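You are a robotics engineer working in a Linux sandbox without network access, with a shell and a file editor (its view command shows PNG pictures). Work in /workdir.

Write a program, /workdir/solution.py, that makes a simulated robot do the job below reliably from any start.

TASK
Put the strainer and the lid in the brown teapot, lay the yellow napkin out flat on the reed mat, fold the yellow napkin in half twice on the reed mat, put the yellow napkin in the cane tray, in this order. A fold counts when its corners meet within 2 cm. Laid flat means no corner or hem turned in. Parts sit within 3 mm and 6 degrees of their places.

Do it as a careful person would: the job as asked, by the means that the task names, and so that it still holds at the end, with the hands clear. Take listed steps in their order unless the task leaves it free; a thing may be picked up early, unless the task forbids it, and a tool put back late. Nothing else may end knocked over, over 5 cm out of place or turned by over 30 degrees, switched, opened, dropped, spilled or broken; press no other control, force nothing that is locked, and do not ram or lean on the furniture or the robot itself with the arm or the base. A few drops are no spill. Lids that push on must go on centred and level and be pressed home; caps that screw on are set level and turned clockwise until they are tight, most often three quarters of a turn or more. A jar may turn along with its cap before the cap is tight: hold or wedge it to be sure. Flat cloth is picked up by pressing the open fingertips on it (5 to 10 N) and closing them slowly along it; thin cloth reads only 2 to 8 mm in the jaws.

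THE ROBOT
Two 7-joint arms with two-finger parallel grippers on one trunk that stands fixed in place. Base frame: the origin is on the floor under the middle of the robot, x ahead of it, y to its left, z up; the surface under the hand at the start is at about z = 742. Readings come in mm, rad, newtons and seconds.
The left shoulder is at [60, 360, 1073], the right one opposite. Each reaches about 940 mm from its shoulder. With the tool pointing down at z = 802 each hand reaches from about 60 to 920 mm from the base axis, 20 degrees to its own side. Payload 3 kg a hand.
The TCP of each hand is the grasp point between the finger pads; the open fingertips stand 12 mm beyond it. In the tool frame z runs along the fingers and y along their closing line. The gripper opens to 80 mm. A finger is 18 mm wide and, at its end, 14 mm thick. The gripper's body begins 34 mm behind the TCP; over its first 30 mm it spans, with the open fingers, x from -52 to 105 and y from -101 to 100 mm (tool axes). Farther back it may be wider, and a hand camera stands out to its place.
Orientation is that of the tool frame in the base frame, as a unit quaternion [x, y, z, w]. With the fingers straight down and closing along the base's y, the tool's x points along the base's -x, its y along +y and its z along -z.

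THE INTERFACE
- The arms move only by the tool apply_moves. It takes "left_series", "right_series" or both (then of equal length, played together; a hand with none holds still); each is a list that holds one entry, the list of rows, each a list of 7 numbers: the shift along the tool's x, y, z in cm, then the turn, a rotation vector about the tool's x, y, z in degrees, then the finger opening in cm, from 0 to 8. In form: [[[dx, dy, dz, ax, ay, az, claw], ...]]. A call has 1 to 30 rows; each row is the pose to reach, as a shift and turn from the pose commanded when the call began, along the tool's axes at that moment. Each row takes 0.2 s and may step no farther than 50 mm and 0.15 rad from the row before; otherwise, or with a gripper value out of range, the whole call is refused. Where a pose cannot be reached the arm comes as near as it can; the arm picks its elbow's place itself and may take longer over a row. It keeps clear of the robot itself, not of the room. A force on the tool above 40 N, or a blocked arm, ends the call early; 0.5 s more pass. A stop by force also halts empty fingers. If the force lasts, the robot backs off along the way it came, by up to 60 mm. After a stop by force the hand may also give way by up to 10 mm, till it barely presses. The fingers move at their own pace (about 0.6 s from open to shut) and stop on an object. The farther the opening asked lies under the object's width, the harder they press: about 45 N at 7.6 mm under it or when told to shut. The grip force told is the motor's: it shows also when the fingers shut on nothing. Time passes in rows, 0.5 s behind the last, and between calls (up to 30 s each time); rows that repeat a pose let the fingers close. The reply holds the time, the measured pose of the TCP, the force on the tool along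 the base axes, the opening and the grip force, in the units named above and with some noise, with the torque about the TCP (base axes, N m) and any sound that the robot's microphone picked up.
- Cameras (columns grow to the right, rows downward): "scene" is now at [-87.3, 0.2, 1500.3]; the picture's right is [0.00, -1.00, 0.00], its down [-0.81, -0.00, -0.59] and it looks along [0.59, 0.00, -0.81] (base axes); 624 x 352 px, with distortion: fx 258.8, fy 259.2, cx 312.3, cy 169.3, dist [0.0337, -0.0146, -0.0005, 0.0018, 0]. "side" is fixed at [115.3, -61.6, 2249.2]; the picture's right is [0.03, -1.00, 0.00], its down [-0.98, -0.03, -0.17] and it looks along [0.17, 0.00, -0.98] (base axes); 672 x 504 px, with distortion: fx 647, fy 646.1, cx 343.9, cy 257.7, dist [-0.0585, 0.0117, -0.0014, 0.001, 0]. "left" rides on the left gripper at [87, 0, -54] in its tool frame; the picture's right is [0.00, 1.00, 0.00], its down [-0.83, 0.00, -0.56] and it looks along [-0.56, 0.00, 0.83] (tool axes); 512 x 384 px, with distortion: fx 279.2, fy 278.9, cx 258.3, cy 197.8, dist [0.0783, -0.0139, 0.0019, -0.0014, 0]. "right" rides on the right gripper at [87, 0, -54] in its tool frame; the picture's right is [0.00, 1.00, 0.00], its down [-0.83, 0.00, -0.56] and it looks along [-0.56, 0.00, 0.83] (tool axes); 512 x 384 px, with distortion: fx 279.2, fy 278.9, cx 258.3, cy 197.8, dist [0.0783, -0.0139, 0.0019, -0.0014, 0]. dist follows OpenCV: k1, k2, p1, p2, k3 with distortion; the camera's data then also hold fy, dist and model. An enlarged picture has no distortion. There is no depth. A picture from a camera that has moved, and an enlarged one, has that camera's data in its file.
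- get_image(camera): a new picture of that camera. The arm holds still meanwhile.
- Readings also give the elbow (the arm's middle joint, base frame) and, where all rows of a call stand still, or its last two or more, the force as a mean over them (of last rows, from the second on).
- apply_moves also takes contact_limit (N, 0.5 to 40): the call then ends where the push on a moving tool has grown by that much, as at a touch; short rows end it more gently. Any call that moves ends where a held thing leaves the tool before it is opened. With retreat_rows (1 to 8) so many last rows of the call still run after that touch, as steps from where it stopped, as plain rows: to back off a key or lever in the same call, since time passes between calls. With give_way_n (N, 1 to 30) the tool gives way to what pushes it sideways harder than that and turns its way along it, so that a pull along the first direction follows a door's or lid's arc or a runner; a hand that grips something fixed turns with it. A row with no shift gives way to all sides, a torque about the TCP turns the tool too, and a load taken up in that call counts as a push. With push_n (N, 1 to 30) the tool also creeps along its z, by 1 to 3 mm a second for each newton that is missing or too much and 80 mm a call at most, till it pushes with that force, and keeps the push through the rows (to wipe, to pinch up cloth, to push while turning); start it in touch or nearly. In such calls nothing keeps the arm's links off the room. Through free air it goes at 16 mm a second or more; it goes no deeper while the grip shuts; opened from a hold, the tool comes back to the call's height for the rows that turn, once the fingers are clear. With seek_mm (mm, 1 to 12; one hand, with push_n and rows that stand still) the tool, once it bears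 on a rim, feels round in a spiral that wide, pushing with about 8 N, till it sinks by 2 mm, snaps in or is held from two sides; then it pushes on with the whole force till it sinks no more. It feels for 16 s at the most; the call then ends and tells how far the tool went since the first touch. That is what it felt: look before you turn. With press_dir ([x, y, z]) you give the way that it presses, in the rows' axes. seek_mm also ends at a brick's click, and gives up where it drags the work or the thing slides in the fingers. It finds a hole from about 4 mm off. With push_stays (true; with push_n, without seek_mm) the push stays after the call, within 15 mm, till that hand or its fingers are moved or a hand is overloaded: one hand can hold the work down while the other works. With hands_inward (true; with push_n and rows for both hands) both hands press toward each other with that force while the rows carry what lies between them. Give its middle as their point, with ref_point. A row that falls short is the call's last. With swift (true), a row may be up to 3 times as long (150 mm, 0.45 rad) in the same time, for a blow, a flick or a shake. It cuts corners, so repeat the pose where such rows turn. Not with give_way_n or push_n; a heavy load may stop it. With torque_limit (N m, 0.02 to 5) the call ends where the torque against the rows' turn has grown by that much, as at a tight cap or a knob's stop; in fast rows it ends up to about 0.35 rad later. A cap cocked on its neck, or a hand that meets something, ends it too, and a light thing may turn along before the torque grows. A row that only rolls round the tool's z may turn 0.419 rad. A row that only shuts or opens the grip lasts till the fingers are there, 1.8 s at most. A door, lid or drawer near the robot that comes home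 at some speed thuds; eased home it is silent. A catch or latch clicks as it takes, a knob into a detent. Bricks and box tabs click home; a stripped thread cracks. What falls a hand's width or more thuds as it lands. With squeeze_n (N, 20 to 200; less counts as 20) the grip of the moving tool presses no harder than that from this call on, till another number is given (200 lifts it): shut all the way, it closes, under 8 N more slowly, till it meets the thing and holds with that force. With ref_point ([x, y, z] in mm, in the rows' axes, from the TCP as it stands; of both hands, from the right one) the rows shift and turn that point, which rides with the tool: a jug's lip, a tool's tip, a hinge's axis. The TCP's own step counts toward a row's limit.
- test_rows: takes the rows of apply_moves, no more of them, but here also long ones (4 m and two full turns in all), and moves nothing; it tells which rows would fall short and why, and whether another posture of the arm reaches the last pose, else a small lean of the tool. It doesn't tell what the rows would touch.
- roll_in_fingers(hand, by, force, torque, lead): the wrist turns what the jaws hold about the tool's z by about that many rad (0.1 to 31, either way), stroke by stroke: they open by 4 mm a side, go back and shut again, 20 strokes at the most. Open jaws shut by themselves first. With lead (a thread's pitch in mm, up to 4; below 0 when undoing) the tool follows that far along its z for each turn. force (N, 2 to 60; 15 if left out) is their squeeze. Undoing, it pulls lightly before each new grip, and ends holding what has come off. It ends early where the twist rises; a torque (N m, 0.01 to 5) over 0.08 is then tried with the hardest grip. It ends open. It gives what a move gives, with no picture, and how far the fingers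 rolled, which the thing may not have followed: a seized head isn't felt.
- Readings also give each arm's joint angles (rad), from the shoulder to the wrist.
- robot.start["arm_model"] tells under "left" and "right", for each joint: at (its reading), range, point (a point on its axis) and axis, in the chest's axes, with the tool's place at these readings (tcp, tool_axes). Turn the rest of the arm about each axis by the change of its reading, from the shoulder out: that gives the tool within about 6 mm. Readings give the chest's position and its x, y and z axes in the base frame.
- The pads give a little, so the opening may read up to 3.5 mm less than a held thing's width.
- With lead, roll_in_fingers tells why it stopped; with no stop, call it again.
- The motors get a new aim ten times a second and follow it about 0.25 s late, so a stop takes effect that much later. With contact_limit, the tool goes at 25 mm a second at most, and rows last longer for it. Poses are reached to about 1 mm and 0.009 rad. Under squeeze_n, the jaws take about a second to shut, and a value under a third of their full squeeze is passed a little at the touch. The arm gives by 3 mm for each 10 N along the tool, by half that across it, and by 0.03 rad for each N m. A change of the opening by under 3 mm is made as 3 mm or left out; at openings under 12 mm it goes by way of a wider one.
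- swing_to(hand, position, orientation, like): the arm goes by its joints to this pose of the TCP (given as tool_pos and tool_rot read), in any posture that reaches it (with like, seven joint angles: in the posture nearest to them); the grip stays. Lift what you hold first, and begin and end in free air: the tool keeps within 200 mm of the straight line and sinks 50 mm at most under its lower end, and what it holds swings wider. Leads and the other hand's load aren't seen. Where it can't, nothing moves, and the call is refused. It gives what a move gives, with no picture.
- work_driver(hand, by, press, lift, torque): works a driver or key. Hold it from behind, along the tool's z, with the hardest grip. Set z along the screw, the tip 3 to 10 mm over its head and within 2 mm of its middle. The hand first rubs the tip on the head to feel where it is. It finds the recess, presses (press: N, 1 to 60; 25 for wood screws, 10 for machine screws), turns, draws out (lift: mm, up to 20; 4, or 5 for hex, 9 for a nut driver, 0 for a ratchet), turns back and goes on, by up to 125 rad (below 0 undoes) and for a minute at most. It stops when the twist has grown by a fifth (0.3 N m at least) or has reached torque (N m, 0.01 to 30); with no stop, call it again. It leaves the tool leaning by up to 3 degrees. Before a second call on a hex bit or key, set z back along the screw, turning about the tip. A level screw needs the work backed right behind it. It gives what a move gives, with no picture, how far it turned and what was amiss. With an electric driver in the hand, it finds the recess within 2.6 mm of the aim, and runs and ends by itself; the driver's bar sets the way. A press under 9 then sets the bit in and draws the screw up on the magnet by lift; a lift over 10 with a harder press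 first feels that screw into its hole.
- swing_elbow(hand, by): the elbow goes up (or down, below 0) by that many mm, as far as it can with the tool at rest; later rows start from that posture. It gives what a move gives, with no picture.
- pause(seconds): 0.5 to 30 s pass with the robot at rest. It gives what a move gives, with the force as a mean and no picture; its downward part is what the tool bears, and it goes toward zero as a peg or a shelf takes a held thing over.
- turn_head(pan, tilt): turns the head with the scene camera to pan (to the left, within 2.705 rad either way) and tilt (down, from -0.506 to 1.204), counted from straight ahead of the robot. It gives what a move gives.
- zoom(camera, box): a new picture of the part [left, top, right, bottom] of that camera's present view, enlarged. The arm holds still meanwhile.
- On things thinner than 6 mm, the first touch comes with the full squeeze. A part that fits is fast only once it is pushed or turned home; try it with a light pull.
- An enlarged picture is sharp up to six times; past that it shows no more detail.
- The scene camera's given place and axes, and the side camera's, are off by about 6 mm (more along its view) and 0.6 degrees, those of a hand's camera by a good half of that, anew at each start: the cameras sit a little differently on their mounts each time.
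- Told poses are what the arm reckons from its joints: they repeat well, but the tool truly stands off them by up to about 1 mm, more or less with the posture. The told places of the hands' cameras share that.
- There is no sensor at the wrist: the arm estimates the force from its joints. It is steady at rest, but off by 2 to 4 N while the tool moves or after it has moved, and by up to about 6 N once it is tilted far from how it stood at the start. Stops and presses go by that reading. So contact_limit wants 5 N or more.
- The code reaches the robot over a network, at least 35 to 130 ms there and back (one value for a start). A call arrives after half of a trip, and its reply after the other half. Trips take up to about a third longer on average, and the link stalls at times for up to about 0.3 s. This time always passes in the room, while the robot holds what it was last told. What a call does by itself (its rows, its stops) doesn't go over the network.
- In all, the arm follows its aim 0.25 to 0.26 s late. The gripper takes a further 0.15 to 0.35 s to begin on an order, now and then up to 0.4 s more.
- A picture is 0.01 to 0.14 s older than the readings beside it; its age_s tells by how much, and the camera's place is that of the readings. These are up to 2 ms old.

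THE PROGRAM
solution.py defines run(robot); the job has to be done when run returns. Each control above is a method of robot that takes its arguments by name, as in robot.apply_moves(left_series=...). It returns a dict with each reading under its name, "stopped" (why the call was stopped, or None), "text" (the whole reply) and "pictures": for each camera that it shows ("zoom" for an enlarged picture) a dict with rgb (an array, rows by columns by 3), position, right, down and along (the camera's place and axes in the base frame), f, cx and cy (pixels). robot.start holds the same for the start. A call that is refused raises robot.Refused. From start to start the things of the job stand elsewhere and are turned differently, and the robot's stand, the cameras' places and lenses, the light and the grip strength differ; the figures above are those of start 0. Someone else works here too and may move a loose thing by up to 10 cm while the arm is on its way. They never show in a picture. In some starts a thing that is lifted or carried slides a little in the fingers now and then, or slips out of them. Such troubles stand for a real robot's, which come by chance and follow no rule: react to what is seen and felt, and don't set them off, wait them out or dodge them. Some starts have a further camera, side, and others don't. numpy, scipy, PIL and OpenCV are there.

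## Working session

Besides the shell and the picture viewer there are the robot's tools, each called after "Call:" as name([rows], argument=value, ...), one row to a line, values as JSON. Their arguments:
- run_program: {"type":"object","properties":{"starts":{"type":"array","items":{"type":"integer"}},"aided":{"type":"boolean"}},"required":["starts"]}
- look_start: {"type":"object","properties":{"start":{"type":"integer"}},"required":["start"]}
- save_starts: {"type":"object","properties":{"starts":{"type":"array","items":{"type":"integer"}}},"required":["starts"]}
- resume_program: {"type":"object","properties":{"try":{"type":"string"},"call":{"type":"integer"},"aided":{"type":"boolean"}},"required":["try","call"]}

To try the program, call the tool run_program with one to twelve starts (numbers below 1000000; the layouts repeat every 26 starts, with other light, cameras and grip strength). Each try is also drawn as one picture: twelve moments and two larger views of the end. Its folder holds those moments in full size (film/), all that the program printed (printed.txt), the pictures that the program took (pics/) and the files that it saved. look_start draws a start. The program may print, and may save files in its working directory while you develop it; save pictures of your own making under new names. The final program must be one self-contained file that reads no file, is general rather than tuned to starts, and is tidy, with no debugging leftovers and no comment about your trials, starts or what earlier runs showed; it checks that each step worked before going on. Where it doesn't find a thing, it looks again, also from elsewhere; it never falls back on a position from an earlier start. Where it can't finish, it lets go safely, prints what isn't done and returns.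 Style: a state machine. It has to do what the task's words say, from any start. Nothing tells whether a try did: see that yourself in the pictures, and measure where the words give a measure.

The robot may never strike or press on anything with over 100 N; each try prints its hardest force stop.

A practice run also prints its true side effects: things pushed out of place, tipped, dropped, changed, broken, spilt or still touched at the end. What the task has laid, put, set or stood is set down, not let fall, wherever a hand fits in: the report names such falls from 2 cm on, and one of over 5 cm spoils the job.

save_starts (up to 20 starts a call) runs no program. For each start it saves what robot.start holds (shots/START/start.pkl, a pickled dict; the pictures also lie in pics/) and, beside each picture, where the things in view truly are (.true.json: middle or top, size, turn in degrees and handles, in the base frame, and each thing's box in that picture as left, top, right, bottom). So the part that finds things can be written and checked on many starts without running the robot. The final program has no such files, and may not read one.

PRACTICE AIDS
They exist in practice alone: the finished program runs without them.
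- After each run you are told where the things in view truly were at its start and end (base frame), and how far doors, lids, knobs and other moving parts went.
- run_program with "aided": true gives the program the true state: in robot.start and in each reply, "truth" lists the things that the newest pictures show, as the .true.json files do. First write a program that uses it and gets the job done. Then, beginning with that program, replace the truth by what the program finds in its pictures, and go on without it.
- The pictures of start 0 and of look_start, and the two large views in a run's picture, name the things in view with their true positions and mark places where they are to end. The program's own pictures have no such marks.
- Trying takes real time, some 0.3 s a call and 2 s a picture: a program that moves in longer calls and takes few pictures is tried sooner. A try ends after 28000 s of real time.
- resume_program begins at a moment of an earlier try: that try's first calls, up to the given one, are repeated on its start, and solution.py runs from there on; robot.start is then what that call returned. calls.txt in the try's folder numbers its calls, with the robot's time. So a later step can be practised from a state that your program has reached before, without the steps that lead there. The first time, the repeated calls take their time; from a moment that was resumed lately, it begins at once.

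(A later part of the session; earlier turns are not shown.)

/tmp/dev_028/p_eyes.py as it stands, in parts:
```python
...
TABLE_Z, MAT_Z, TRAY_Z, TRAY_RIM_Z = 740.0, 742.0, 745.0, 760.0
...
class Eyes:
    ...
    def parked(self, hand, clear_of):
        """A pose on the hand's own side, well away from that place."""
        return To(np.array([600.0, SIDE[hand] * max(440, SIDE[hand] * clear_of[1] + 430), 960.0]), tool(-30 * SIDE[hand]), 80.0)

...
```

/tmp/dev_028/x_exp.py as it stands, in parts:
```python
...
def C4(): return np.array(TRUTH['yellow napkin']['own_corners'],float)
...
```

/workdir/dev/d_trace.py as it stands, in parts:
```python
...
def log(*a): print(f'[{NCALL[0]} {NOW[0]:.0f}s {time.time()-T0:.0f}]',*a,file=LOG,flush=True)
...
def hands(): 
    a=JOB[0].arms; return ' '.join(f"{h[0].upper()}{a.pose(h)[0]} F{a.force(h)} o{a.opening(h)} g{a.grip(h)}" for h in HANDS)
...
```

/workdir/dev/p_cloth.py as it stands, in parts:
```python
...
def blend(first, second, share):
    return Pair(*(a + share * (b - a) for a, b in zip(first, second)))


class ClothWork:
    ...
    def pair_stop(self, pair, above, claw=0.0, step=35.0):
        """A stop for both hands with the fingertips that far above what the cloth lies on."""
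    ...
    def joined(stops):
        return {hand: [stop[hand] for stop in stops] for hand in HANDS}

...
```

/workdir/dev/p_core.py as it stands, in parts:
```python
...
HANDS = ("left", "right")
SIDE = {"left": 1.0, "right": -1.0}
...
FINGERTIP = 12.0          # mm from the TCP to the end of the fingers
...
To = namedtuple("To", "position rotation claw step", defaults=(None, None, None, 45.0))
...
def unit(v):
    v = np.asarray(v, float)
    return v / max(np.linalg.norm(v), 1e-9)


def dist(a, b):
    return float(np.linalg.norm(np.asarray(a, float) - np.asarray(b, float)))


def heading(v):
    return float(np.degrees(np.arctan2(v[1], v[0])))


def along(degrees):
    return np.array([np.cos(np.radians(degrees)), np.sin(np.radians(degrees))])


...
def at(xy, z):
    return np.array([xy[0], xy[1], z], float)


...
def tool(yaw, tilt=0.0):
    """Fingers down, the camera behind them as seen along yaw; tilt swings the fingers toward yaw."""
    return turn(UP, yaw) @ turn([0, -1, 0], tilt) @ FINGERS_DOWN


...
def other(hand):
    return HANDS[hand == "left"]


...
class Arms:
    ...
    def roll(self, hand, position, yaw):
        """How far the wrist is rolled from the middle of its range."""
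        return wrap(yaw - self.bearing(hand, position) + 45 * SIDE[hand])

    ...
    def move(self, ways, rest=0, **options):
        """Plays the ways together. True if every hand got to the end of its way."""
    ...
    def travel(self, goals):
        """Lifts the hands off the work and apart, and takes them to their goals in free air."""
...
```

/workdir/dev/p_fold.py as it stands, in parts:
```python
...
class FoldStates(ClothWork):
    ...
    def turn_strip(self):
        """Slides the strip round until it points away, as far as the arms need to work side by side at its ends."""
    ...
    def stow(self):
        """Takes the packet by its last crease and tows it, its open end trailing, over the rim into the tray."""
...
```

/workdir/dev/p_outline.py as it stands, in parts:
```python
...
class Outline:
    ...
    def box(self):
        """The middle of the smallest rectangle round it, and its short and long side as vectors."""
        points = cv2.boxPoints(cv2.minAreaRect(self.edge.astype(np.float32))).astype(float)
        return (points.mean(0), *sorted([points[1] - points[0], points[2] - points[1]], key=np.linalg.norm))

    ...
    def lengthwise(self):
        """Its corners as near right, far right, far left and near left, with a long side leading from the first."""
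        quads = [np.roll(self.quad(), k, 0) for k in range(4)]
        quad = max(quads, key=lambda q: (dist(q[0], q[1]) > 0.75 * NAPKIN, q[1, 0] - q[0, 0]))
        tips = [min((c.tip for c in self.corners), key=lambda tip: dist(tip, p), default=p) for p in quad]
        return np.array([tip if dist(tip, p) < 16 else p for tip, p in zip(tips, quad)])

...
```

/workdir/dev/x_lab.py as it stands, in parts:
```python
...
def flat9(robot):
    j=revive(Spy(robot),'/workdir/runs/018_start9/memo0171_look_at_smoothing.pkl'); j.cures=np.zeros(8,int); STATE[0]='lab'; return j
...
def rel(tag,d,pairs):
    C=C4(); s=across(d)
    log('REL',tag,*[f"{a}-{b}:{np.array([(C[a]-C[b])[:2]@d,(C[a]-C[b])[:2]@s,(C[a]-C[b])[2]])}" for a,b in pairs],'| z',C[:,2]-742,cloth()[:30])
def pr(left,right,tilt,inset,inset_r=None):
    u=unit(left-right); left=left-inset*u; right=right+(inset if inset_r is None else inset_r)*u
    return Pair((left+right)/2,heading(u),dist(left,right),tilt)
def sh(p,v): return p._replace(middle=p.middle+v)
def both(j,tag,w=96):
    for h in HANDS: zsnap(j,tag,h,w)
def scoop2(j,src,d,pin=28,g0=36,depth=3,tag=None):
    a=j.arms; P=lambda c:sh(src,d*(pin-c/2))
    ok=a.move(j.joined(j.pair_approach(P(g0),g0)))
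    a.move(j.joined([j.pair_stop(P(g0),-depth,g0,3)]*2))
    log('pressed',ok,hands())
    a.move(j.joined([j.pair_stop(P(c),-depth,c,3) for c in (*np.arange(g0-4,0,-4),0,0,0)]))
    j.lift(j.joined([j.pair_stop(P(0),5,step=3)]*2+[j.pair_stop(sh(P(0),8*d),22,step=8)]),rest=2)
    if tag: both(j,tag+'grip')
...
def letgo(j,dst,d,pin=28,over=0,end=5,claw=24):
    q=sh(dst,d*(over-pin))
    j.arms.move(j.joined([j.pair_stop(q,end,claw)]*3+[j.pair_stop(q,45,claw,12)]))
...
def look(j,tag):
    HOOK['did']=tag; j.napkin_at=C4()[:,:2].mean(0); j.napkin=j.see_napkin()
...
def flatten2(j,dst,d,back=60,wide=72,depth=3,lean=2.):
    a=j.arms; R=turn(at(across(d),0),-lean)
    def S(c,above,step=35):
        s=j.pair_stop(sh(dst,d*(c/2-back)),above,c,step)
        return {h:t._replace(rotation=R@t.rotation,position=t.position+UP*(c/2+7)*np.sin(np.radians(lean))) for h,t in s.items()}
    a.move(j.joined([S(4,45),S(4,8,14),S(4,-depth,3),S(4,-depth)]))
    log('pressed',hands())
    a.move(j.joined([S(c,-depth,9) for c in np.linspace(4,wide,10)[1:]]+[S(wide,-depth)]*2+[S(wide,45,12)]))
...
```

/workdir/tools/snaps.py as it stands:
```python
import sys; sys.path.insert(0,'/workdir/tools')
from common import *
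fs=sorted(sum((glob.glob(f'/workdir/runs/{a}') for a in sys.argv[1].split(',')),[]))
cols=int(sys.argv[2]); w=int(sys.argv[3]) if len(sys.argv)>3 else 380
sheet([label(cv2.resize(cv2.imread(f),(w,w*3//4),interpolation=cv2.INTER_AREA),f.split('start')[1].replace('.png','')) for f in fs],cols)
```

```bash
cd /workdir; cat dev/d_trace.py dev/x_lab.py; cat dev/x_again.py dev/x_until.py dev/x_var.py; ls tools runs
```

```text
# ======== development only
import os, time, pickle, re, json, traceback
np.set_printoptions(precision=1, suppress=True, linewidth=200)
T0=time.time(); LOG=open('log.txt','a'); START=int((re.findall(r'start(\d+)',os.getcwd()) or [0])[-1])
TRUTH={}; NCALL=[0]; NOW=[0.]; STATE=['']; JOB=[None]; HOOK={}
def log(*a): print(f'[{NCALL[0]} {NOW[0]:.0f}s {time.time()-T0:.0f}]',*a,file=LOG,flush=True)
def note_truth(r):
    for t in r.get('truth',[]): TRUTH[t['name']]=t
def cloth():
    n=TRUTH.get('yellow napkin')
    if not n: return ''
    C=np.array(n['own_corners']); D=np.linalg.norm(C[:,None]-C,axis=-1)
    return f"open {n['lies_open']} near {np.sort(D,1)[:,1].max():.0f} all {D.max():.0f} {C.astype(int).tolist()}"
def parts(): return [(k[-6:],TRUTH[k]['centre'],TRUTH[k]['tilt']) for k in ('teapot strainer','brown teapot lid','brown teapot') if k in TRUTH]
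def hands(): 
    a=JOB[0].arms; return ' '.join(f"{h[0].upper()}{a.pose(h)[0]} F{a.force(h)} o{a.opening(h)} g{a.grip(h)}" for h in HANDS)
class Spy:
    def __init__(s,robot): s.r=robot; s.start=robot.start; s.Refused=robot.Refused; note_truth(robot.start)
    def __getattr__(s,name):
        def f(**a):
            NCALL[0]+=1
            try: r=getattr(s.r,name)(**a)
            except s.Refused as e: log('   REFUSED',name,str(e)[:200]); raise
            note_truth(r); NOW[0]=r.get('t',NOW[0])
            if name=='apply_moves' and HOOK.get('text'): log(r['text'][:1500])
            if name=='swing_to': log('   SWING',a['hand'],'like' in a)
            if r.get('stopped'): log('   STOP',r['stopped'][:90],[r.get(h+'_opening') for h in HANDS])
            if name in('apply_moves','test_rows') and ('short' in r['text'] or 'sound' in r['text']): log('   TEXT' if name!='test_rows' else '   TEST',[l[:170] for l in r['text'].split('\n') if 'short' in l or 'sound' in l])
            if name=='apply_moves' and ('push_n' in a or 'contact_limit' in a): log('   moved',{k:v for k,v in a.items() if k in('push_n','contact_limit')},*[f"{h[0].upper()}{np.array(r[h+'_tool_pos'])} F{np.array(r[h+'_ft_force'])} o{r[h+'_opening']}" for h in HANDS if h+'_series' in a])
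            return r
        return f
def wrap_method(cls,name,after):
    old=getattr(cls,name)
    def new(self,*a,**k):
        r=old(self,*a,**k); after(self,r,*a,**k); return r
    new.__name__=name; setattr(cls,name,new)
def _moved(s,r,ways,*a,**k):
    off={h:(round(dist(s.pose(h)[0],s.aim[h][0]),1),round(float(Rotation.from_matrix(s.aim[h][1].T@s.pose(h)[1]).magnitude()),3)) for h in ways}
    if not r or any(a>3.5 and s.pose(h)[0][2]>775 or b>.03 for h,(a,b) in off.items()): log('   move',r,off)
wrap_method(Arms,'move',_moved)
def keep(tag,view,**more):
    t=JOB[0].table
    pickle.dump(dict(view={**view.__dict__,'rgb':view.rgb.astype(np.float16)},truth=dict(TRUTH),state=STATE[0],mat=t.mat,tray=t.tray,tray_yaw=t.tray_yaw,pot=t.pot,**more),open(f'v{NCALL[0]:04d}_{STATE[0]}_{tag}.pkl','wb'))
LAST=[None]
def _seen(s,r,cam,*a): LAST[0]=(r,cam); (STATE[0] in('survey','find_part','pick_part','seat_part','check_seat','fold_once','fold_again','stow') and keep(cam,r))
wrap_method(Eyes,'view',_seen); wrap_method(Eyes,'close_up',_seen)
def quadlog(o):
    if o.area<7e4: return ''
    q=np.array([f.point for f in o.flaws()[::2]]); return 'L'+str(np.r_[np.linalg.norm(np.roll(q,-1,0)-q,axis=1),dist(q[0],q[2]),dist(q[1],q[3])].round().astype(int))
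def _napkin(s,o):
    keep('napkin',LAST[0][0],hand=LAST[0][1],c=o.middle,did=HOOK.get('did',''),held=s.held); b=o.box()
    log('NAPKIN after',HOOK.get('did',''),'area',round(o.area/841),'box',np.linalg.norm(b[1:],axis=1),'flaws',np.array([f.size for f in o.flaws()]) if o.area>7e4 else '',cloth(),quadlog(o))
wrap_method(ClothWork,'see_napkin',_napkin)
wrap_method(ClothWork,'pinch',lambda s,r,g: log('   pinch',r,[(x.spot,round(x.yaw),x.tilt,int(x.out.any())) for x in g.values()],[s.arms.opening(h) for h in g]))
wrap_method(ClothWork,'press',lambda s,r,g: log('   press',[(round(float(r[h]-s.touch(g[h])[2]),1),float(s.arms.force(h)[2])) for h in g]))
wrap_method(ClothWork,'slide',lambda s,r,*a,**k: log('   slide',r,*a))
wrap_method(ClothWork,'lift',lambda s,r,w,**k: log('   lift',r,[(s.arms.opening(h),s.arms.grip(h)) for h in w],cloth() if STATE[0][:4] in('fold','stow') else ''))
def C4(): return np.array(TRUTH['yellow napkin']['own_corners'],float)
def stage(tag): log('   STAGE',tag,json.dumps(dict(C=C4().tolist(),L=JOB[0].arms.pose('left')[0].tolist(),R=JOB[0].arms.pose('right')[0].tolist(),o=[JOB[0].arms.opening(h) for h in HANDS])))
def zkeep(j,tag,w=120):
    for h in HANDS:
        r=j.arms.call('zoom',camera=h,box=[256-w,max(384-int(w*1.5),0),256+w,384]); keep(tag+'_'+h,View(r['pictures']['zoom'],j.eyes.gains[h]).remounted(j.eyes.errors[h]),pose=j.arms.pose(h))
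def _over(s,stops):
    stage('grip'); zkeep(s,'grip')
    for k in range(len(stops)):
        if not s.arms.move(s.joined(stops[k:k+1])): return False
        stage(f'arc{k}')
        if k==1 and s.folds: zkeep(s,'mid',255)
    zkeep(s,'end'); return True
if HOOK.get('split',True): FoldStates.carry_over=_over
wrap_method(Outline,'lengthwise',lambda s,r: (log('   QUAD',json.dumps(r.round(1).tolist())),stage('start')))
wrap_method(FoldStates,'fold',lambda s,r,*a: (stage('done'),zkeep(s,'free',200),log('   fold',r.__name__,s.napkin_at,s.crease_side)))
wrap_method(TeapotStates,'see_part',lambda s,r,*a,**k: log('   see',r,parts()[int(s.part is LID):][:1]))
wrap_method(Table,'pot_in',lambda s,r,*a: log('   pot',r,parts()))
wrap_method(Table,'find_mat',lambda s,r: log('   mat',s.mat,TRUTH.get('reed mat',{}).get('top'),s.eyes.errors['left'],s.eyes.errors['right']))
wrap_method(Table,'find_tray',lambda s,r: log('   tray',s.tray,s.tray_yaw,TRUTH.get('cane tray',{}).get('centre')))
MEMO=('chance','tries','steps_done','spot','foot','hand','clutter','napkin_at','held','stalls','widest','misses','quad','cures','folds','crease_side')
def memo(j): return dict(job={k:getattr(j,k) for k in MEMO},lid=j.part is LID,table={k:getattr(j.table,k) for k in('mat','tray','pot','tray_yaw')},eyes=dict(errors=j.eyes.errors,gains=j.eyes.gains,mount=j.eyes.mount,lens={h:v.__dict__ for h,v in j.eyes.lens.items()}),start={k:j.arms.robot.start[k] for k in('arm_model','chest position','pictures')},claw=j.arms.claw,aim=j.arms.aim,truth=dict(TRUTH))
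def drive(j,state,limit):
    JOB[0]=j; prev=''
    try:
        while state and NOW[0]<limit and state.__name__!=HOOK.get('until'):
            STATE[0]=n=state.__name__
            if n in('spread','check_fold','find_part','check_stowed'): pickle.dump(memo(j),open(f'memo{NCALL[0]:04d}_{n}.pkl','wb'))
            if n in('drag','lay','comb','iron','tauten','turn_round','fold_once','fold_again','turn_strip','draw_near','stow') or n=='centre' and prev!='comb': HOOK['did']=n+(str(j.worst) if n in('comb','iron') else '')
            log('STATE',n,*(parts() if n in('check_seat','part_slipped') or n=='spread' and 'did' not in HOOK else []))
            state=state(); prev=n
            if state is None and HOOK.get('again'): log('DONE',cloth()); j.tries.clear(); state=j.start_over
    except Stuck as e: log('STUCK',e); print('Stuck',e)
    except Exception: log('CRASH',traceback.format_exc()); print(traceback.format_exc())
    j.withdraw(); log('END',j.steps_done,cloth()); print('steps',j.steps_done,'t',NOW[0])
def revive(robot,path):
    m=pickle.load(open(path,'rb')); r=robot.pause(seconds=0.5); robot.start={**r,**m['start']}; TRUTH.update(m['truth']); j=Job(robot)
    for k,v in m['job'].items(): setattr(j,k,v)
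    for k,v in m['table'].items(): setattr(j.table,k,v)
    j.part=LID if m['lid'] else STRAINER; j.eyes.errors=m['eyes']['errors']; j.eyes.gains=m['eyes']['gains']; j.eyes.mount=m['eyes']['mount'];  JOB[0]=j; return j
def run(robot):
    j=Job(Spy(robot)); drive(j,j.survey,LIMIT)

def snap(j,tag,hands=HANDS):
    for h in hands:
        r=j.arms.call('get_image',camera=h); cv2.imwrite(f's{NCALL[0]:03d}_{tag}_{h}.png',r['pictures'][h]['rgb'][:,:,::-1])
hands_=hands
def after1(robot):
    j=revive(Spy(robot),'/workdir/runs/018_start9/memo0171_look_at_smoothing.pkl'); j.cures=np.zeros(8,int)
    j.crease_side=along(55.); j.top=[0,3]; j.folds=1; j.napkin_at=np.array([608.,-8]); STATE[0]='lab'; return j
def flat9(robot):
    j=revive(Spy(robot),'/workdir/runs/018_start9/memo0171_look_at_smoothing.pkl'); j.cures=np.zeros(8,int); STATE[0]='lab'; return j
def zsnap(j,tag,h,w=96):
    r=j.arms.call('zoom',camera=h,box=[256-w,int(310-w*.75),256+w,min(int(310+w*.75),384)]); cv2.imwrite(f's{NCALL[0]:03d}_{tag}_{h}.png',r['pictures']['zoom']['rgb'][:,:,::-1])
    log('SNAP',tag,j.arms.pose(h)[0],j.arms.force(h),'o',j.arms.opening(h),cloth())
def variant():
    p='/workdir/dev/queue.txt'; q=open(p).read().split(); open(p,'w').write(' '.join(q[1:])); log('VARIANT',q[0]); return q[0]
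def rel(tag,d,pairs):
    C=C4(); s=across(d)
    log('REL',tag,*[f"{a}-{b}:{np.array([(C[a]-C[b])[:2]@d,(C[a]-C[b])[:2]@s,(C[a]-C[b])[2]])}" for a,b in pairs],'| z',C[:,2]-742,cloth()[:30])
def pr(left,right,tilt,inset,inset_r=None):
    u=unit(left-right); left=left-inset*u; right=right+(inset if inset_r is None else inset_r)*u
    return Pair((left+right)/2,heading(u),dist(left,right),tilt)
def sh(p,v): return p._replace(middle=p.middle+v)
def both(j,tag,w=96):
    for h in HANDS: zsnap(j,tag,h,w)
def scoop2(j,src,d,pin=28,g0=36,depth=3,tag=None):
    a=j.arms; P=lambda c:sh(src,d*(pin-c/2))
    ok=a.move(j.joined(j.pair_approach(P(g0),g0)))
    a.move(j.joined([j.pair_stop(P(g0),-depth,g0,3)]*2))
    log('pressed',ok,hands())
    a.move(j.joined([j.pair_stop(P(c),-depth,c,3) for c in (*np.arange(g0-4,0,-4),0,0,0)]))
    j.lift(j.joined([j.pair_stop(P(0),5,step=3)]*2+[j.pair_stop(sh(P(0),8*d),22,step=8)]),rest=2)
    if tag: both(j,tag+'grip')
def arc(j,src,dst,d,pin=28,over=0,end=5):
    p,q=sh(src,d*pin),sh(dst,d*(over-pin)); R=dist(p.middle,q.middle)/2
    return j.arms.move(j.joined([j.pair_stop(blend(p,q,s/2),z*R,step=22) for s,z in ((.3,.45),(.65,.75),(1,.9),(1.35,.8),(1.65,.55),(1.9,.22))]+[j.pair_stop(q,end+6,step=10),j.pair_stop(q,end,step=4)]),rest=1)
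def letgo(j,dst,d,pin=28,over=0,end=5,claw=24):
    q=sh(dst,d*(over-pin))
    j.arms.move(j.joined([j.pair_stop(q,end,claw)]*3+[j.pair_stop(q,45,claw,12)]))
def flatten(j,dst,d,back=60,wide=72,depth=1.5):
    a=j.arms; P=lambda c:sh(dst,d*(c/2-back))
    a.move(j.joined([j.pair_stop(P(0),45,4.0),j.pair_stop(P(0),8,4.0,14),j.pair_stop(P(0),-depth,4.0,3),j.pair_stop(P(0),-depth,4.0)]))
    log('pressed',hands())
    a.move(j.joined([j.pair_stop(P(c),-depth,c,9) for c in np.linspace(4,wide,10)[1:]]+[j.pair_stop(P(wide),-depth,wide)]*2+[j.pair_stop(P(wide),45,wide,12)]))
def look(j,tag):
    HOOK['did']=tag; j.napkin_at=C4()[:,:2].mean(0); j.napkin=j.see_napkin()
def sweep(j,dst,d,pin=28,over=0,end=4,claw=30,far=52):
    q=sh(dst,d*(over-pin))
    j.arms.move(j.joined([j.pair_stop(q,end,claw)]*3+[j.pair_stop(sh(q,far*d),end,claw,9),j.pair_stop(sh(q,far*d),45,claw,12)]))
def flatten2(j,dst,d,back=60,wide=72,depth=3,lean=2.):
    a=j.arms; R=turn(at(across(d),0),-lean)
    def S(c,above,step=35):
        s=j.pair_stop(sh(dst,d*(c/2-back)),above,c,step)
        return {h:t._replace(rotation=R@t.rotation,position=t.position+UP*(c/2+7)*np.sin(np.radians(lean))) for h,t in s.items()}
    a.move(j.joined([S(4,45),S(4,8,14),S(4,-depth,3),S(4,-depth)]))
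    log('pressed',hands())
    a.move(j.joined([S(c,-depth,9) for c in np.linspace(4,wide,10)[1:]]+[S(wide,-depth)]*2+[S(wide,45,12)]))
def one(j,h,hem,d,c,pin,above,step=3,lean=0.,yaw=None):
    yaw=min((heading(d)+90,heading(d)-90),key=lambda y:abs(j.arms.roll(h,hem,y))) if yaw is None else yaw
    R=turn(at(across(d),0),-lean)@tool(yaw); spot=hem+d*(pin-c/2)
    return To(at(spot-FINGERTIP*R[:2,2],MAT_Z+above+fingertip_drop(R,c)),R,float(c),step)
def zs(j,tag,h,w=110):
    r=j.arms.call('zoom',camera=h,box=[256-w,max(384-int(1.5*w),0),256+w,384]); cv2.imwrite(f's{NCALL[0]:03d}_{tag}_{h}.png',r['pictures']['zoom']['rgb'][:,:,::-1])
    log('SNAP',tag,j.arms.pose(h)[0],j.arms.force(h),'o',j.arms.opening(h),cloth())
def fold1h(j,h,src,dst,pairs,pin=28,lean=4.,end=6,tag='g'):
    a=j.arms; d=unit(dst-src); yaw=min((heading(d)+90,heading(d)-90),key=lambda y:max(abs(a.roll(h,src,y)),abs(a.roll(h,dst,y))))
    S=lambda c,above,step=3,pin=pin,lean=lean:one(j,h,src,d,c,pin,above,step,lean,yaw)
    c0=pin+8; L=dist(src,dst); R=L/2-pin
    a.travel({h:S(c0,130,45),other(h):j.eyes.parked(other(h),min(src,dst,key=lambda p:SIDE[h]*p[1]))})
    a.move({h:[S(c0,30,40),S(c0,6,14),S(c0,-3),S(c0,-3)]})
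    a.move({h:[S(c,-3) for c in (*np.arange(c0-4,0,-4),0,0,0)]})
    j.lift({h:[S(0,5),S(0,22,8,pin+8,0)]},rest=1); zs(j,tag+'grip',h,200); rel('grip',d,pairs)
    arc=[S(0,z*R,22,pin+s*R,0) for s,z in ((.3,.45),(.65,.8),(1,.97),(1.35,.8),(1.65,.55),(1.9,.22))]
    a.move({h:arc[:2]},rest=1); zs(j,tag+'mid',h,255)
    a.move({h:arc[2:5]},rest=1); zs(j,tag+'late',h,255); rel('late',d,pairs)
    a.move({h:arc[5:]+[S(0,end+6,10,L-pin,0),S(0,end,4,L-pin,0)]},rest=1); zs(j,tag+'end',h,255); rel('end',d,pairs)
    a.move({h:[S(14,end,3,L-pin+7,0)]*3+[S(14,35,12,L-pin+7,0)]},rest=1); zs(j,tag+'open',h,255); rel('open',d,pairs)
    I=lambda c,above,step:S(c,above,step,L-pin-27+c,-2.)
    a.move({h:[I(4,35,20),I(4,10,14),I(4,0,3),I(4,0,3)]+[I(c,0,9) for c in np.linspace(4,62,9)[1:]]+[I(62,0,3)]*2+[I(62,45,12)]},rest=1); zs(j,tag+'iron',h,255); rel('iron',d,pairs)
HOOK['again']=True
HOOK['until']='spread'
ARCS={0:ARC,1:((0.3,0.36),(0.65,0.68),(1.0,0.86),(1.35,0.62),(1.65,0.36),(1.88,0.15)),2:((0.3,0.45),(0.65,0.8),(1.0,1.0),(1.35,0.72),(1.65,0.42),(1.88,0.17))}
V={80:0,91:1,86:2,98:0,83:1,78:2,90:0,93:1,94:2,101:0,103:2,81:1}.get(START,0); ARC=ARCS[V]; log('VARIANT',V)
runs:
003_start0
004_start0
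004_start1
004_start3
004_start4
004_start7
004_start9
005_start0
005_start1
005_start3
005_start4
006_start0
006_start1
006_start10
006_start11
006_start3
006_start5
006_start7
006_start8
006_start9
007_start9
008_start0
008_start1
008_start10
008_start11
008_start13
008_start19
008_start2
008_start3
008_start4
008_start5
008_start7
008_start9
009_start0
009_start1
009_start10
009_start11
009_start13
009_start19
009_start2
009_start3
009_start4
009_start5
009_start7
009_start9
010_start3
011_start3
012_start3
013_start3
014_start19
015_start19
016_start0
016_start11
016_start12
016_start14
016_start15
016_start2
016_start25
016_start5
017_start0
017_start1
017_start11
017_start12
017_start14
017_start15
017_start2
017_start25
017_start3
017_start5
017_start7
017_start9
018_start0
018_start1
018_start11
018_start14
018_start19
018_start2
018_start25
018_start3
018_start4
018_start5
018_start7
018_start9
019_start9
020_start26
020_start28
020_start30
020_start31
020_start32
020_start34
020_start36
020_start38
020_start39
020_start42
020_start45
020_start46
021_start9
022_start9
023_start9
024_start9
025_start9
026_start9
027_start9
028_start53
028_start55
028_start59
028_start61
028_start63
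028_start66
028_start67
028_start69
028_start70
028_start73
028_start75
028_start77
029_start9
030_start9
031_start9
032_start9
033_start9
034_start101
034_start103
034_start78
034_start80
034_start81
034_start83
034_start86
034_start90
034_start91
034_start93
034_start94
034_start98
035_start9
036_start9

tools:
b.sh
big.py
common.py
corn2.py
corners.py
drawn.py
ex.py
fake.py
flaws.py
folds.py
hand.py
mk.sh
mont.py
naps.py
ov2.py
overview.py
plans.py
quaderr.py
reach.py
rows.py
seq.py
smoke.py
snaps.py
stages.py
sub.py
tagged.py
```

```bash
cd /workdir/dev; cat >> x_lab.py <<'EOF'
def pats(j,a_,b_,inward,n,d,pairs,depth=-1.,back=7.,hand=None,tag='pat'):
    a=j.arms; u=unit(b_-a_); mid=(a_+b_)/2; h=hand or HANDS[int(mid[1]<-30)]
    yaw=min((heading(u)+90,heading(u)-90),key=lambda y:abs(a.roll(h,mid,y))); R=tool(yaw); L=dist(a_,b_)
    ss=sorted(np.linspace(-L/2+22,L/2-22,n),key=abs)
    P=lambda s,z,step:To(at(mid+s*u+back*inward,MAT_Z+FINGERTIP+z),R,14.,step)
    a.travel({h:P(0,140,45),other(h):j.eyes.parked(other(h),min(a_,b_,key=lambda p:SIDE[h]*p[1]))})
    for s in ss:
        a.move({h:[P(s,26,45),P(s,12,14),P(s,depth,4),P(s,depth,4)]}); log('pat',s,hands())
        a.move({h:[P(s,26,14)]}); rel(f'{tag}{s:.0f}',d,pairs)
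    return h
EOF
cat x_lab.py > x_exp.py; cat >> x_exp.py <<'EOF'
def run(robot):
    global ARC
    ARC=((0.3,0.45),(0.65,0.8),(1.0,1.0),(1.35,0.76),(1.65,0.48),(1.88,0.2))
    j=flat9(robot); a=j.arms; HOOK['split']=False
    look(j,'flat'); q=j.napkin.lengthwise(); d=unit(q[1]+q[2]-q[0]-q[3]); P=[(0,1),(3,2)]
    C=C4(); log(C); 
    near=[int(np.argmin(np.linalg.norm(C[:,:2]-q[k],axis=1))) for k in range(4)]; P=[(near[0],near[1]),(near[3],near[2])]
    src,dst=pr(q[3],q[0],0,14),pr(q[2],q[1],0,14)
    scoop2(j,src,d); rel('grip',d,P)
    p,e=sh(src,d*28),sh(dst,d*(6-28)); R=dist(p.middle,e.middle)/2
    a.move(j.joined([j.pair_stop(blend(p,e,s/2),z*R,step=22) for s,z in ARC]+[j.pair_stop(e,10,step=10),j.pair_stop(e,4,step=4)]),rest=1); rel('end',d,P); both(j,'end',200)
    letgo(j,dst,d,over=6,end=4); rel('open',d,P); both(j,'open',200)
    flatten2(j,dst,d); rel('iron',d,P); both(j,'iron',200)
    look(j,'fold1'); mid,short,long=j.napkin.box(); short=short*np.sign(short@d)
    h=pats(j,mid-short/2-long/2,mid-short/2+long/2,d,7,d,P)
    look(j,'creased'); rel('creased',d,P)
    j.folds=1; j.crease_side=-d; STATE[0]='turn_strip'; j.turn_strip(); look(j,'turned')
    q=j.napkin.lengthwise(); d=unit(q[1]+q[2]-q[0]-q[3]); C=C4(); o=np.argsort(C[:,:2]@d); P=[(o[0],o[2]),(o[1],o[2]),(o[3],o[2])]; rel('turned',d,P)
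    src,dst=pr(q[3],q[0],18,21),pr(q[2],q[1],18,21)
    scoop2(j,src,d,depth=4); rel('grip',d,P); both(j,'grip2',200)
    p,e=sh(src,d*28),sh(dst,d*(6-28))._replace(span=src.span); R=dist(p.middle,e.middle)/2
    a.move(j.joined([j.pair_stop(blend(p,e,s/2),z*R,step=22) for s,z in ARC]+[j.pair_stop(e,12,step=10),j.pair_stop(e,6,step=4)]),rest=1); rel('end',d,P); both(j,'end2',200)
    letgo(j,dst,d,over=6,end=6); rel('open',d,P); both(j,'open2',200)
    flatten2(j,dst,d,depth=0); rel('iron',d,P); both(j,'iron2',200)
    look(j,'fold2'); mid,*sides=j.napkin.box(); short=max(sides,key=lambda s:abs(s@d)); long=min(sides,key=lambda s:abs(s@d)); short=short*np.sign(short@d)
    h=pats(j,mid-short/2-long/2,mid-short/2+long/2,d,4,d,P,depth=1)
    look(j,'creased2'); rel('creased2',d,P)
    j.folds=2; j.crease_side=-d; STATE[0]='stow'; j.stow(); look(j,'stowed'); rel('stowed',along(j.table.tray_yaw+90),P)
EOF
cd ..; tools/mk.sh 9999 x_exp.py
```

```text
1751 ../solution.py
```

Call:
resume_program(try="018_start9", call=171, aided=true)

```text
start 9: the program ran to its end; ended at 490 s after 80 calls; force stops 0; side effects: none; picture: runs/037_start9/film.png
truly, at the start (base frame, mm): teapot strainer middle [791.0, 246.0, 768.0], turned -126.0 degrees; brown teapot lid middle [676.0, 387.0, 756.0], turned 84.0 degrees; yellow napkin middle [511.0, 308.0, 761.0], its own corners [[429.0, 308.0, 741.0], [483.0, 249.0, 741.0], [607.0, 260.0, 757.0], [477.0, 340.0, 777.0]], 23% lying open; reed mat top [565.0, -70.0, 742.0], turned 0.0 degrees; tea tray top [547.0, -420.0, 745.0], turned -90.0 degrees
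truly, at the end (base frame, mm): teapot strainer middle [670.0, -423.0, 808.0], turned -125.0 degrees; brown teapot lid middle [669.0, -424.0, 846.0], turned 84.0 degrees; yellow napkin middle [501.0, -414.0, 749.0], its own corners [[572.0, -337.0, 756.0], [568.0, -361.0, 762.0], [564.0, -340.0, 749.0], [557.0, -337.0, 752.0]], 26% lying open; reed mat top [565.0, -70.0, 742.0], turned 0.0 degrees; tea tray top [547.0, -420.0, 745.0], turned -90.0 degrees; brown teapot middle [670.0, -420.0, 785.0], turned -90.0 degrees; cane tray middle [547.0, -420.0, 751.0], turned -90.0 degrees
```

```bash
cd /workdir; grep -E "REL|NAPKIN|pat |STOP" runs/037_start9/log.txt | cut -c1-200; cat tools/tagged.py | head -30; python3 tools/tagged.py 3 520 190 '037*' fold1,creased,turned,fold2,creased2,stowed
```

```text
[3 340s 24] NAPKIN after flat area 100 box [297.2 302.4] flaws [-9.2 -8.6 -5.1 -0.9 -5.1 -7.5 -6.2 -8.2] open 0.96 near 290 all 420 [[419, -174, 743], [712, -153, 746], [705, 134, 747], [415, 116, 743
[7 351s 58] REL grip 0-1:[-253.6   -1.8   17. ] 3-2:[-252.5    0.1   16. ] | z [21.  4.  5. 21.] open 0.88 near 254 all 394 [[4
[8 357s 82] REL end 0-1:[-20.3  -3.7   0. ] 3-2:[-26.8   3.7   0. ] | z [4. 4. 4. 4.] open 0.47 near 27 all 292 [[68
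[11 359s 94] REL open 0-1:[-9.2 -3.4 11. ] 3-2:[-22.8   3.5  12. ] | z [15.  4.  4. 16.] open 0.48 near 26 all 292 [[69
[15 366s 125] REL iron 0-1:[ 2.8 -3.2 11. ] 3-2:[-10.8   2.7   7. ] | z [12.  1.  5. 12.] open 0.48 near 13 all 289 [[71
[19 370s 135] NAPKIN after fold1 area 51 box [153.1 305.6] flaws  open 0.48 near 13 all 289 [[711, -155, 754], [708, -152, 743], [713, 132, 747], [702, 134, 754]] 
[21 376s 146] pat 0.0 L[568.6 -13.  755.4] F[-2.7  0.8  5.3] o13.9 g0.1 R[ 599.3 -596.3  960. ] F[-1.3 -0.2 -0.9] o79.9 g0.1
[22 377s 150] REL pat0 0-1:[ 2.8 -3.2 10. ] 3-2:[-11.8   2.8   7. ] | z [12.  2.  5. 12.] open 0.48 near 14 all 289 [[71
[23 379s 155] pat -43.607122193168664 L[568.6  30.1 755.4] F[-1.2  0.5  4.8] o13.9 g0.0 R[ 599.1 -596.   960.3] F[-1.9  0.4  0.9] o79.9 g0.1
[24 380s 159] REL pat-44 0-1:[ 2.8 -3.2 10. ] 3-2:[-12.8   2.8   7. ] | z [12.  2.  5. 12.] open 0.48 near 15 all 289 [[71
[25 382s 165] pat 43.607122193168664 L[569.4 -57.1 755.5] F[-2.1  0.6  5.2] o13.9 g0.1 R[ 599.2 -596.1  960.1] F[-2.7  0.4 -0.5] o79.9 g0.1
[26 383s 168] REL pat44 0-1:[ 2.8 -3.2 11. ] 3-2:[-12.8   2.8   7. ] | z [12.  1.  5. 12.] open 0.48 near 15 all 289 [[71
[27 385s 174] pat -87.21424438633733 L[568.2  74.1 755.3] F[-2.2 -0.3  6.3] o13.9 g0.0 R[ 599.3 -596.2  960. ] F[-1.3 -0.4 -1.8] o79.9 g0.1
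[28 386s 178] REL pat-87 0-1:[ 2.8 -3.2 11. ] 3-2:[-12.8   2.8   7. ] | z [12.  1.  5. 12.] open 0.49 near 15 all 289 [[71
[29 389s 185] pat 87.21424438633733 L[ 569.5 -100.5  755.5] F[-1.2 -1.2  3.6] o13.9 g0.1 R[ 599.3 -596.3  960.1] F[-0.6 -0.9  0.1] o79.9 g0.1
[30 390s 189] REL pat87 0-1:[ 2.8 -3.2 10. ] 3-2:[-12.8   2.8   7. ] | z [12.  2.  5. 12.] open 0.49 near 15 all 289 [[71
[31 393s 197] pat -130.821366579506 L[567.4 117.5 755.7] F[-1.   0.4  5.9] o13.9 g0.2 R[ 599.4 -596.   960.6] F[-0.4  1.3 -0.5] o79.9 g0.0
[32 394s 202] REL pat-131 0-1:[ 2.8 -3.2 10. ] 3-2:[-12.8   2.8   7. ] | z [11.  1.  5. 12.] open 0.49 near 15 all 290 [[71
[33 397s 210] pat 130.821366579506 L[ 570.1 -144.6  755.3] F[-1.8  1.5  4.1] o13.9 g0.2 R[ 599.4 -596.1  960.4] F[-0.9  1.9  0.8] o79.9 g0.0
[34 398s 213] REL pat131 0-1:[ 2.8 -3.2 10. ] 3-2:[-12.8   2.8   7. ] | z [12.  2.  5. 12.] open 0.49 near 15 all 290 [[71
[36 401s 218] NAPKIN after creased area 52 box [154.4 303.2] flaws  open 0.49 near 15 all 290 [[711, -155, 754], [708, -152, 744], [712, 133, 747], [699, 135, 754]] 
[36 401s 218] REL creased 0-1:[ 2.8 -3.2 10. ] 3-2:[-12.8   2.8   7. ] | z [12.  2.  5. 12.] open 0.49 near 15 all 290 [[71
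[42 415s 249] NAPKIN after turned area 51 box [154.3 302.6] flaws  open 0.5 near 14 all 290 [[487, -228, 754], [489, -225, 744], [729, -71, 747], [723, -60, 754]] 
[42 415s 249] REL turned 0-2:[-288.5   -2.1    7. ] 1-2:[-285.2   -0.7   -3. ] 3-2:[ 0.9 12.5  7. ] | z [12.  2.  5. 12.] open 0.5 near 14 all 290 [[487
[46 429s 283] REL grip 0-2:[-253.4   -6.7   21. ] 1-2:[-253.3    2.7   15. ] 3-2:[ 0.9 12.5  7. ] | z [26. 20.  5. 12.] open 0.44 near 14 all 255 [[51
[49 434s 317] REL end 0-2:[-35.  -12.1   7. ] 1-2:[-32.7  -2.9   2. ] 3-2:[-1.3  9.1  7. ] | z [10.  5.  3. 10.] open 0.25 near 12 all 40 [[713
[52 436s 332] REL open 0-2:[ 1.8 -4.7 11. ] 1-2:[-27.8   1.1  19. ] 3-2:[0.4 8.1 2. ] | z [15. 23.  4.  6.] open 0.26 near 31 all 34 [[739
[56 443s 364] REL iron 0-2:[ 9.8 -5.1  7. ] 1-2:[-11.8  -5.5  16. ] 3-2:[1.2 7.5 1. ] | z [10. 19.  3.  4.] open 0.27 near 21 all 24 [[744
[61 451s 378] NAPKIN after fold2 area 28 box [156.5 157.9] flaws  open 0.27 near 21 all 24 [[744, -61, 752], [726, -73, 761], [733, -62, 745], [730, -55, 746]] 
[63 456s 389] pat 18.983767362940625 L[599.8 439.4 959.5] F[-1.2 -1.4 -0.1] o79.9 g0.1 R[ 592.8 -100.9  756.5] F[-3.1  0.1  4.4] o14.3 g0.0
[64 457s 393] REL pat19 0-2:[10.1 -6.5  6. ] 1-2:[-11.8  -5.5  15. ] 3-2:[2.1 7.  1. ] | z [ 9. 18.  3.  4.] open 0.27 near 20 all 24 [[744
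[65 459s 399] pat -18.983767362940632 L[599.7 439.5 959.6] F[-1.2 -0.1 -0.7] o79.9 g0.0 R[570.2 -70.2 756.5] F[-2.4 -0.6  6.6] o14.3 g0.0
[66 460s 405] REL pat-19 0-2:[ 9.3 -5.9  7. ] 1-2:[-11.8  -5.5  16. ] 3-2:[1.2 7.5 1. ] | z [10. 19.  3.  4.] open 0.27 near 21 all 24 [[742
[67 462s 410] pat -56.95130208882189 L[599.5 439.7 959.6] F[-0.8  0.3 -0.3] o79.9 g0.1 R[548.4 -39.1 757.6] F[-1.7 -0.6  5. ] o14.3 g0.0
[68 462s 413] REL pat-57 0-2:[ 9.3 -5.9  6. ] 1-2:[-11.8  -5.5  15. ] 3-2:[2.1 7.  0. ] | z [10. 19.  4.  4.] open 0.27 near 20 all 24 [[741
[69 465s 420] pat 56.95130208882189 L[599.5 439.8 959.6] F[-1.1 -0.2 -1. ] o79.9 g0.1 R[ 614.5 -131.8  757.4] F[-2.1  0.6  3.9] o14.3 g0.0
[70 466s 423] REL pat57 0-2:[ 9.6 -7.3  7. ] 1-2:[-11.  -6.  16.] 3-2:[2.9 6.4 1. ] | z [10. 19.  3.  4.] open 0.27 near 20 all 24 [[741
[72 469s 427] NAPKIN after creased2 area 28 box [157.6 158.3] flaws  open 0.27 near 20 all 24 [[741, -65, 752], [723, -75, 761], [729, -64, 745], [728, -57, 746]] 
[72 469s 427] REL creased2 0-2:[ 9.6 -7.3  7. ] 1-2:[-11.  -6.  16.] 3-2:[2.9 6.4 1. ] | z [10. 19.  3.  4.] open 0.27 near 20 all 24 [[741
[80 490s 502] NAPKIN after stowed area 27 box [153.  158.3] flaws  open 0.26 near 25 all 28 [[572, -337, 756], [568, -361, 762], [564, -340, 749], [557, -337, 752]] 
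[80 490s 502] REL stowed 0-2:[ 3. -8.  7.] 1-2:[-21.  -4.  13.] 3-2:[3. 7. 3.] | z [14. 20.  7. 10.] open 0.26 near 25 all 28 [[572
import sys; sys.path.insert(0,'/workdir/tools')
from common import *
ns=allns()
# tagged.py cols width half RUNGLOB did1,did2 : plan views of the napkin after those steps, true corners marked
cols,w,half=map(int,sys.argv[1:4]); ims=[]
for run in sys.argv[4].split(','):
  for r in sorted(glob.glob(f'/workdir/runs/{run}')):
    for f in sorted(glob.glob(r+'/v*napkin.pkl')):
        d=ld(ns,f)
        if d['did'] not in sys.argv[5].split(','): continue
        Cn=np.array(d['truth']['yellow napkin']['own_corners'],float)
        p=ns['Plan'](d['v'],d['c'],half,744,2*half/w); im=bgr(p.rgb*1.0)
        for k,c in enumerate(Cn):
            ray=c-d['v'].position; q=d['v'].position+ray*(744-d['v'].position[2])/ray[2]
            u=p.pixels(q).astype(int); cv2.circle(im,tuple(map(int,u)),2,[(0,0,255),(0,160,0),(255,0,0),(255,0,255)][k],-1)
        im=np.ascontiguousarray(im[::-1,::-1]); label(im,r.split('/')[-1][4:]+' '+d['did']+str([round(c[2]-742) for c in Cn])); ims.append(im)
sheet(ims,cols)
```

View /tmp/m.png

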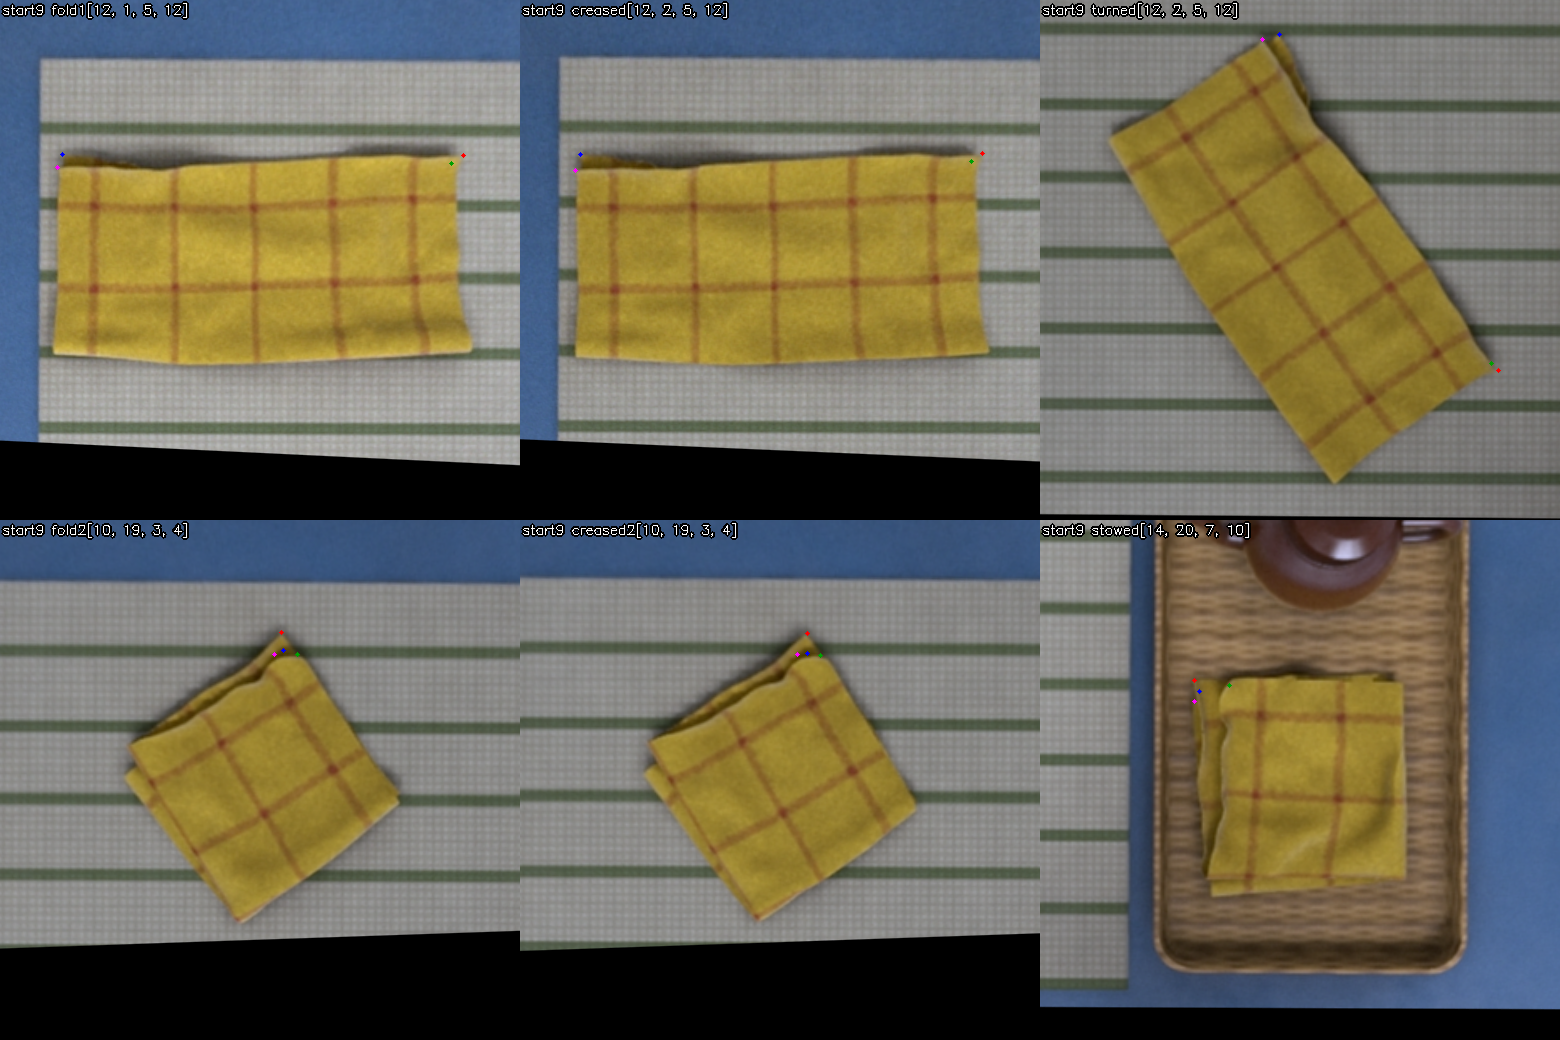

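```bash
cd /workdir; ls runs/037_start9 | grep -v pkl | head -40; sed -n '225,240p' runs/037_start9/calls.txt | cut -c1-150; wc -l runs/037_start9/calls.txt; python3 tools/snaps.py '037*/s0*2_*.png' 4 400
```

```text
calls.txt
film
film.png
log.txt
pics
printed.txt
s009_end_left.png
s010_end_right.png
s012_open_left.png
s013_open_right.png
s016_iron_left.png
s017_iron_right.png
s047_grip2_left.png
s048_grip2_right.png
s050_end2_left.png
s051_end2_right.png
s053_open2_left.png
s054_open2_right.png
s057_iron2_left.png
s058_iron2_right.png
solution.py
225 436.6 s zoom
226 439.6 s apply_moves
227 443.2 s apply_moves
228 443.3 s zoom
229 443.4 s zoom
230 449.1 s apply_moves
231 451.0 s swing_to
232 451.1 s zoom
233 453.6 s apply_moves
234 455.8 s apply_moves
235 456.8 s apply_moves
236 458.6 s apply_moves
237 459.7 s apply_moves
238 461.5 s apply_moves
239 462.5 s apply_moves
240 464.7 s apply_moves
251 runs/037_start9/calls.txt
```

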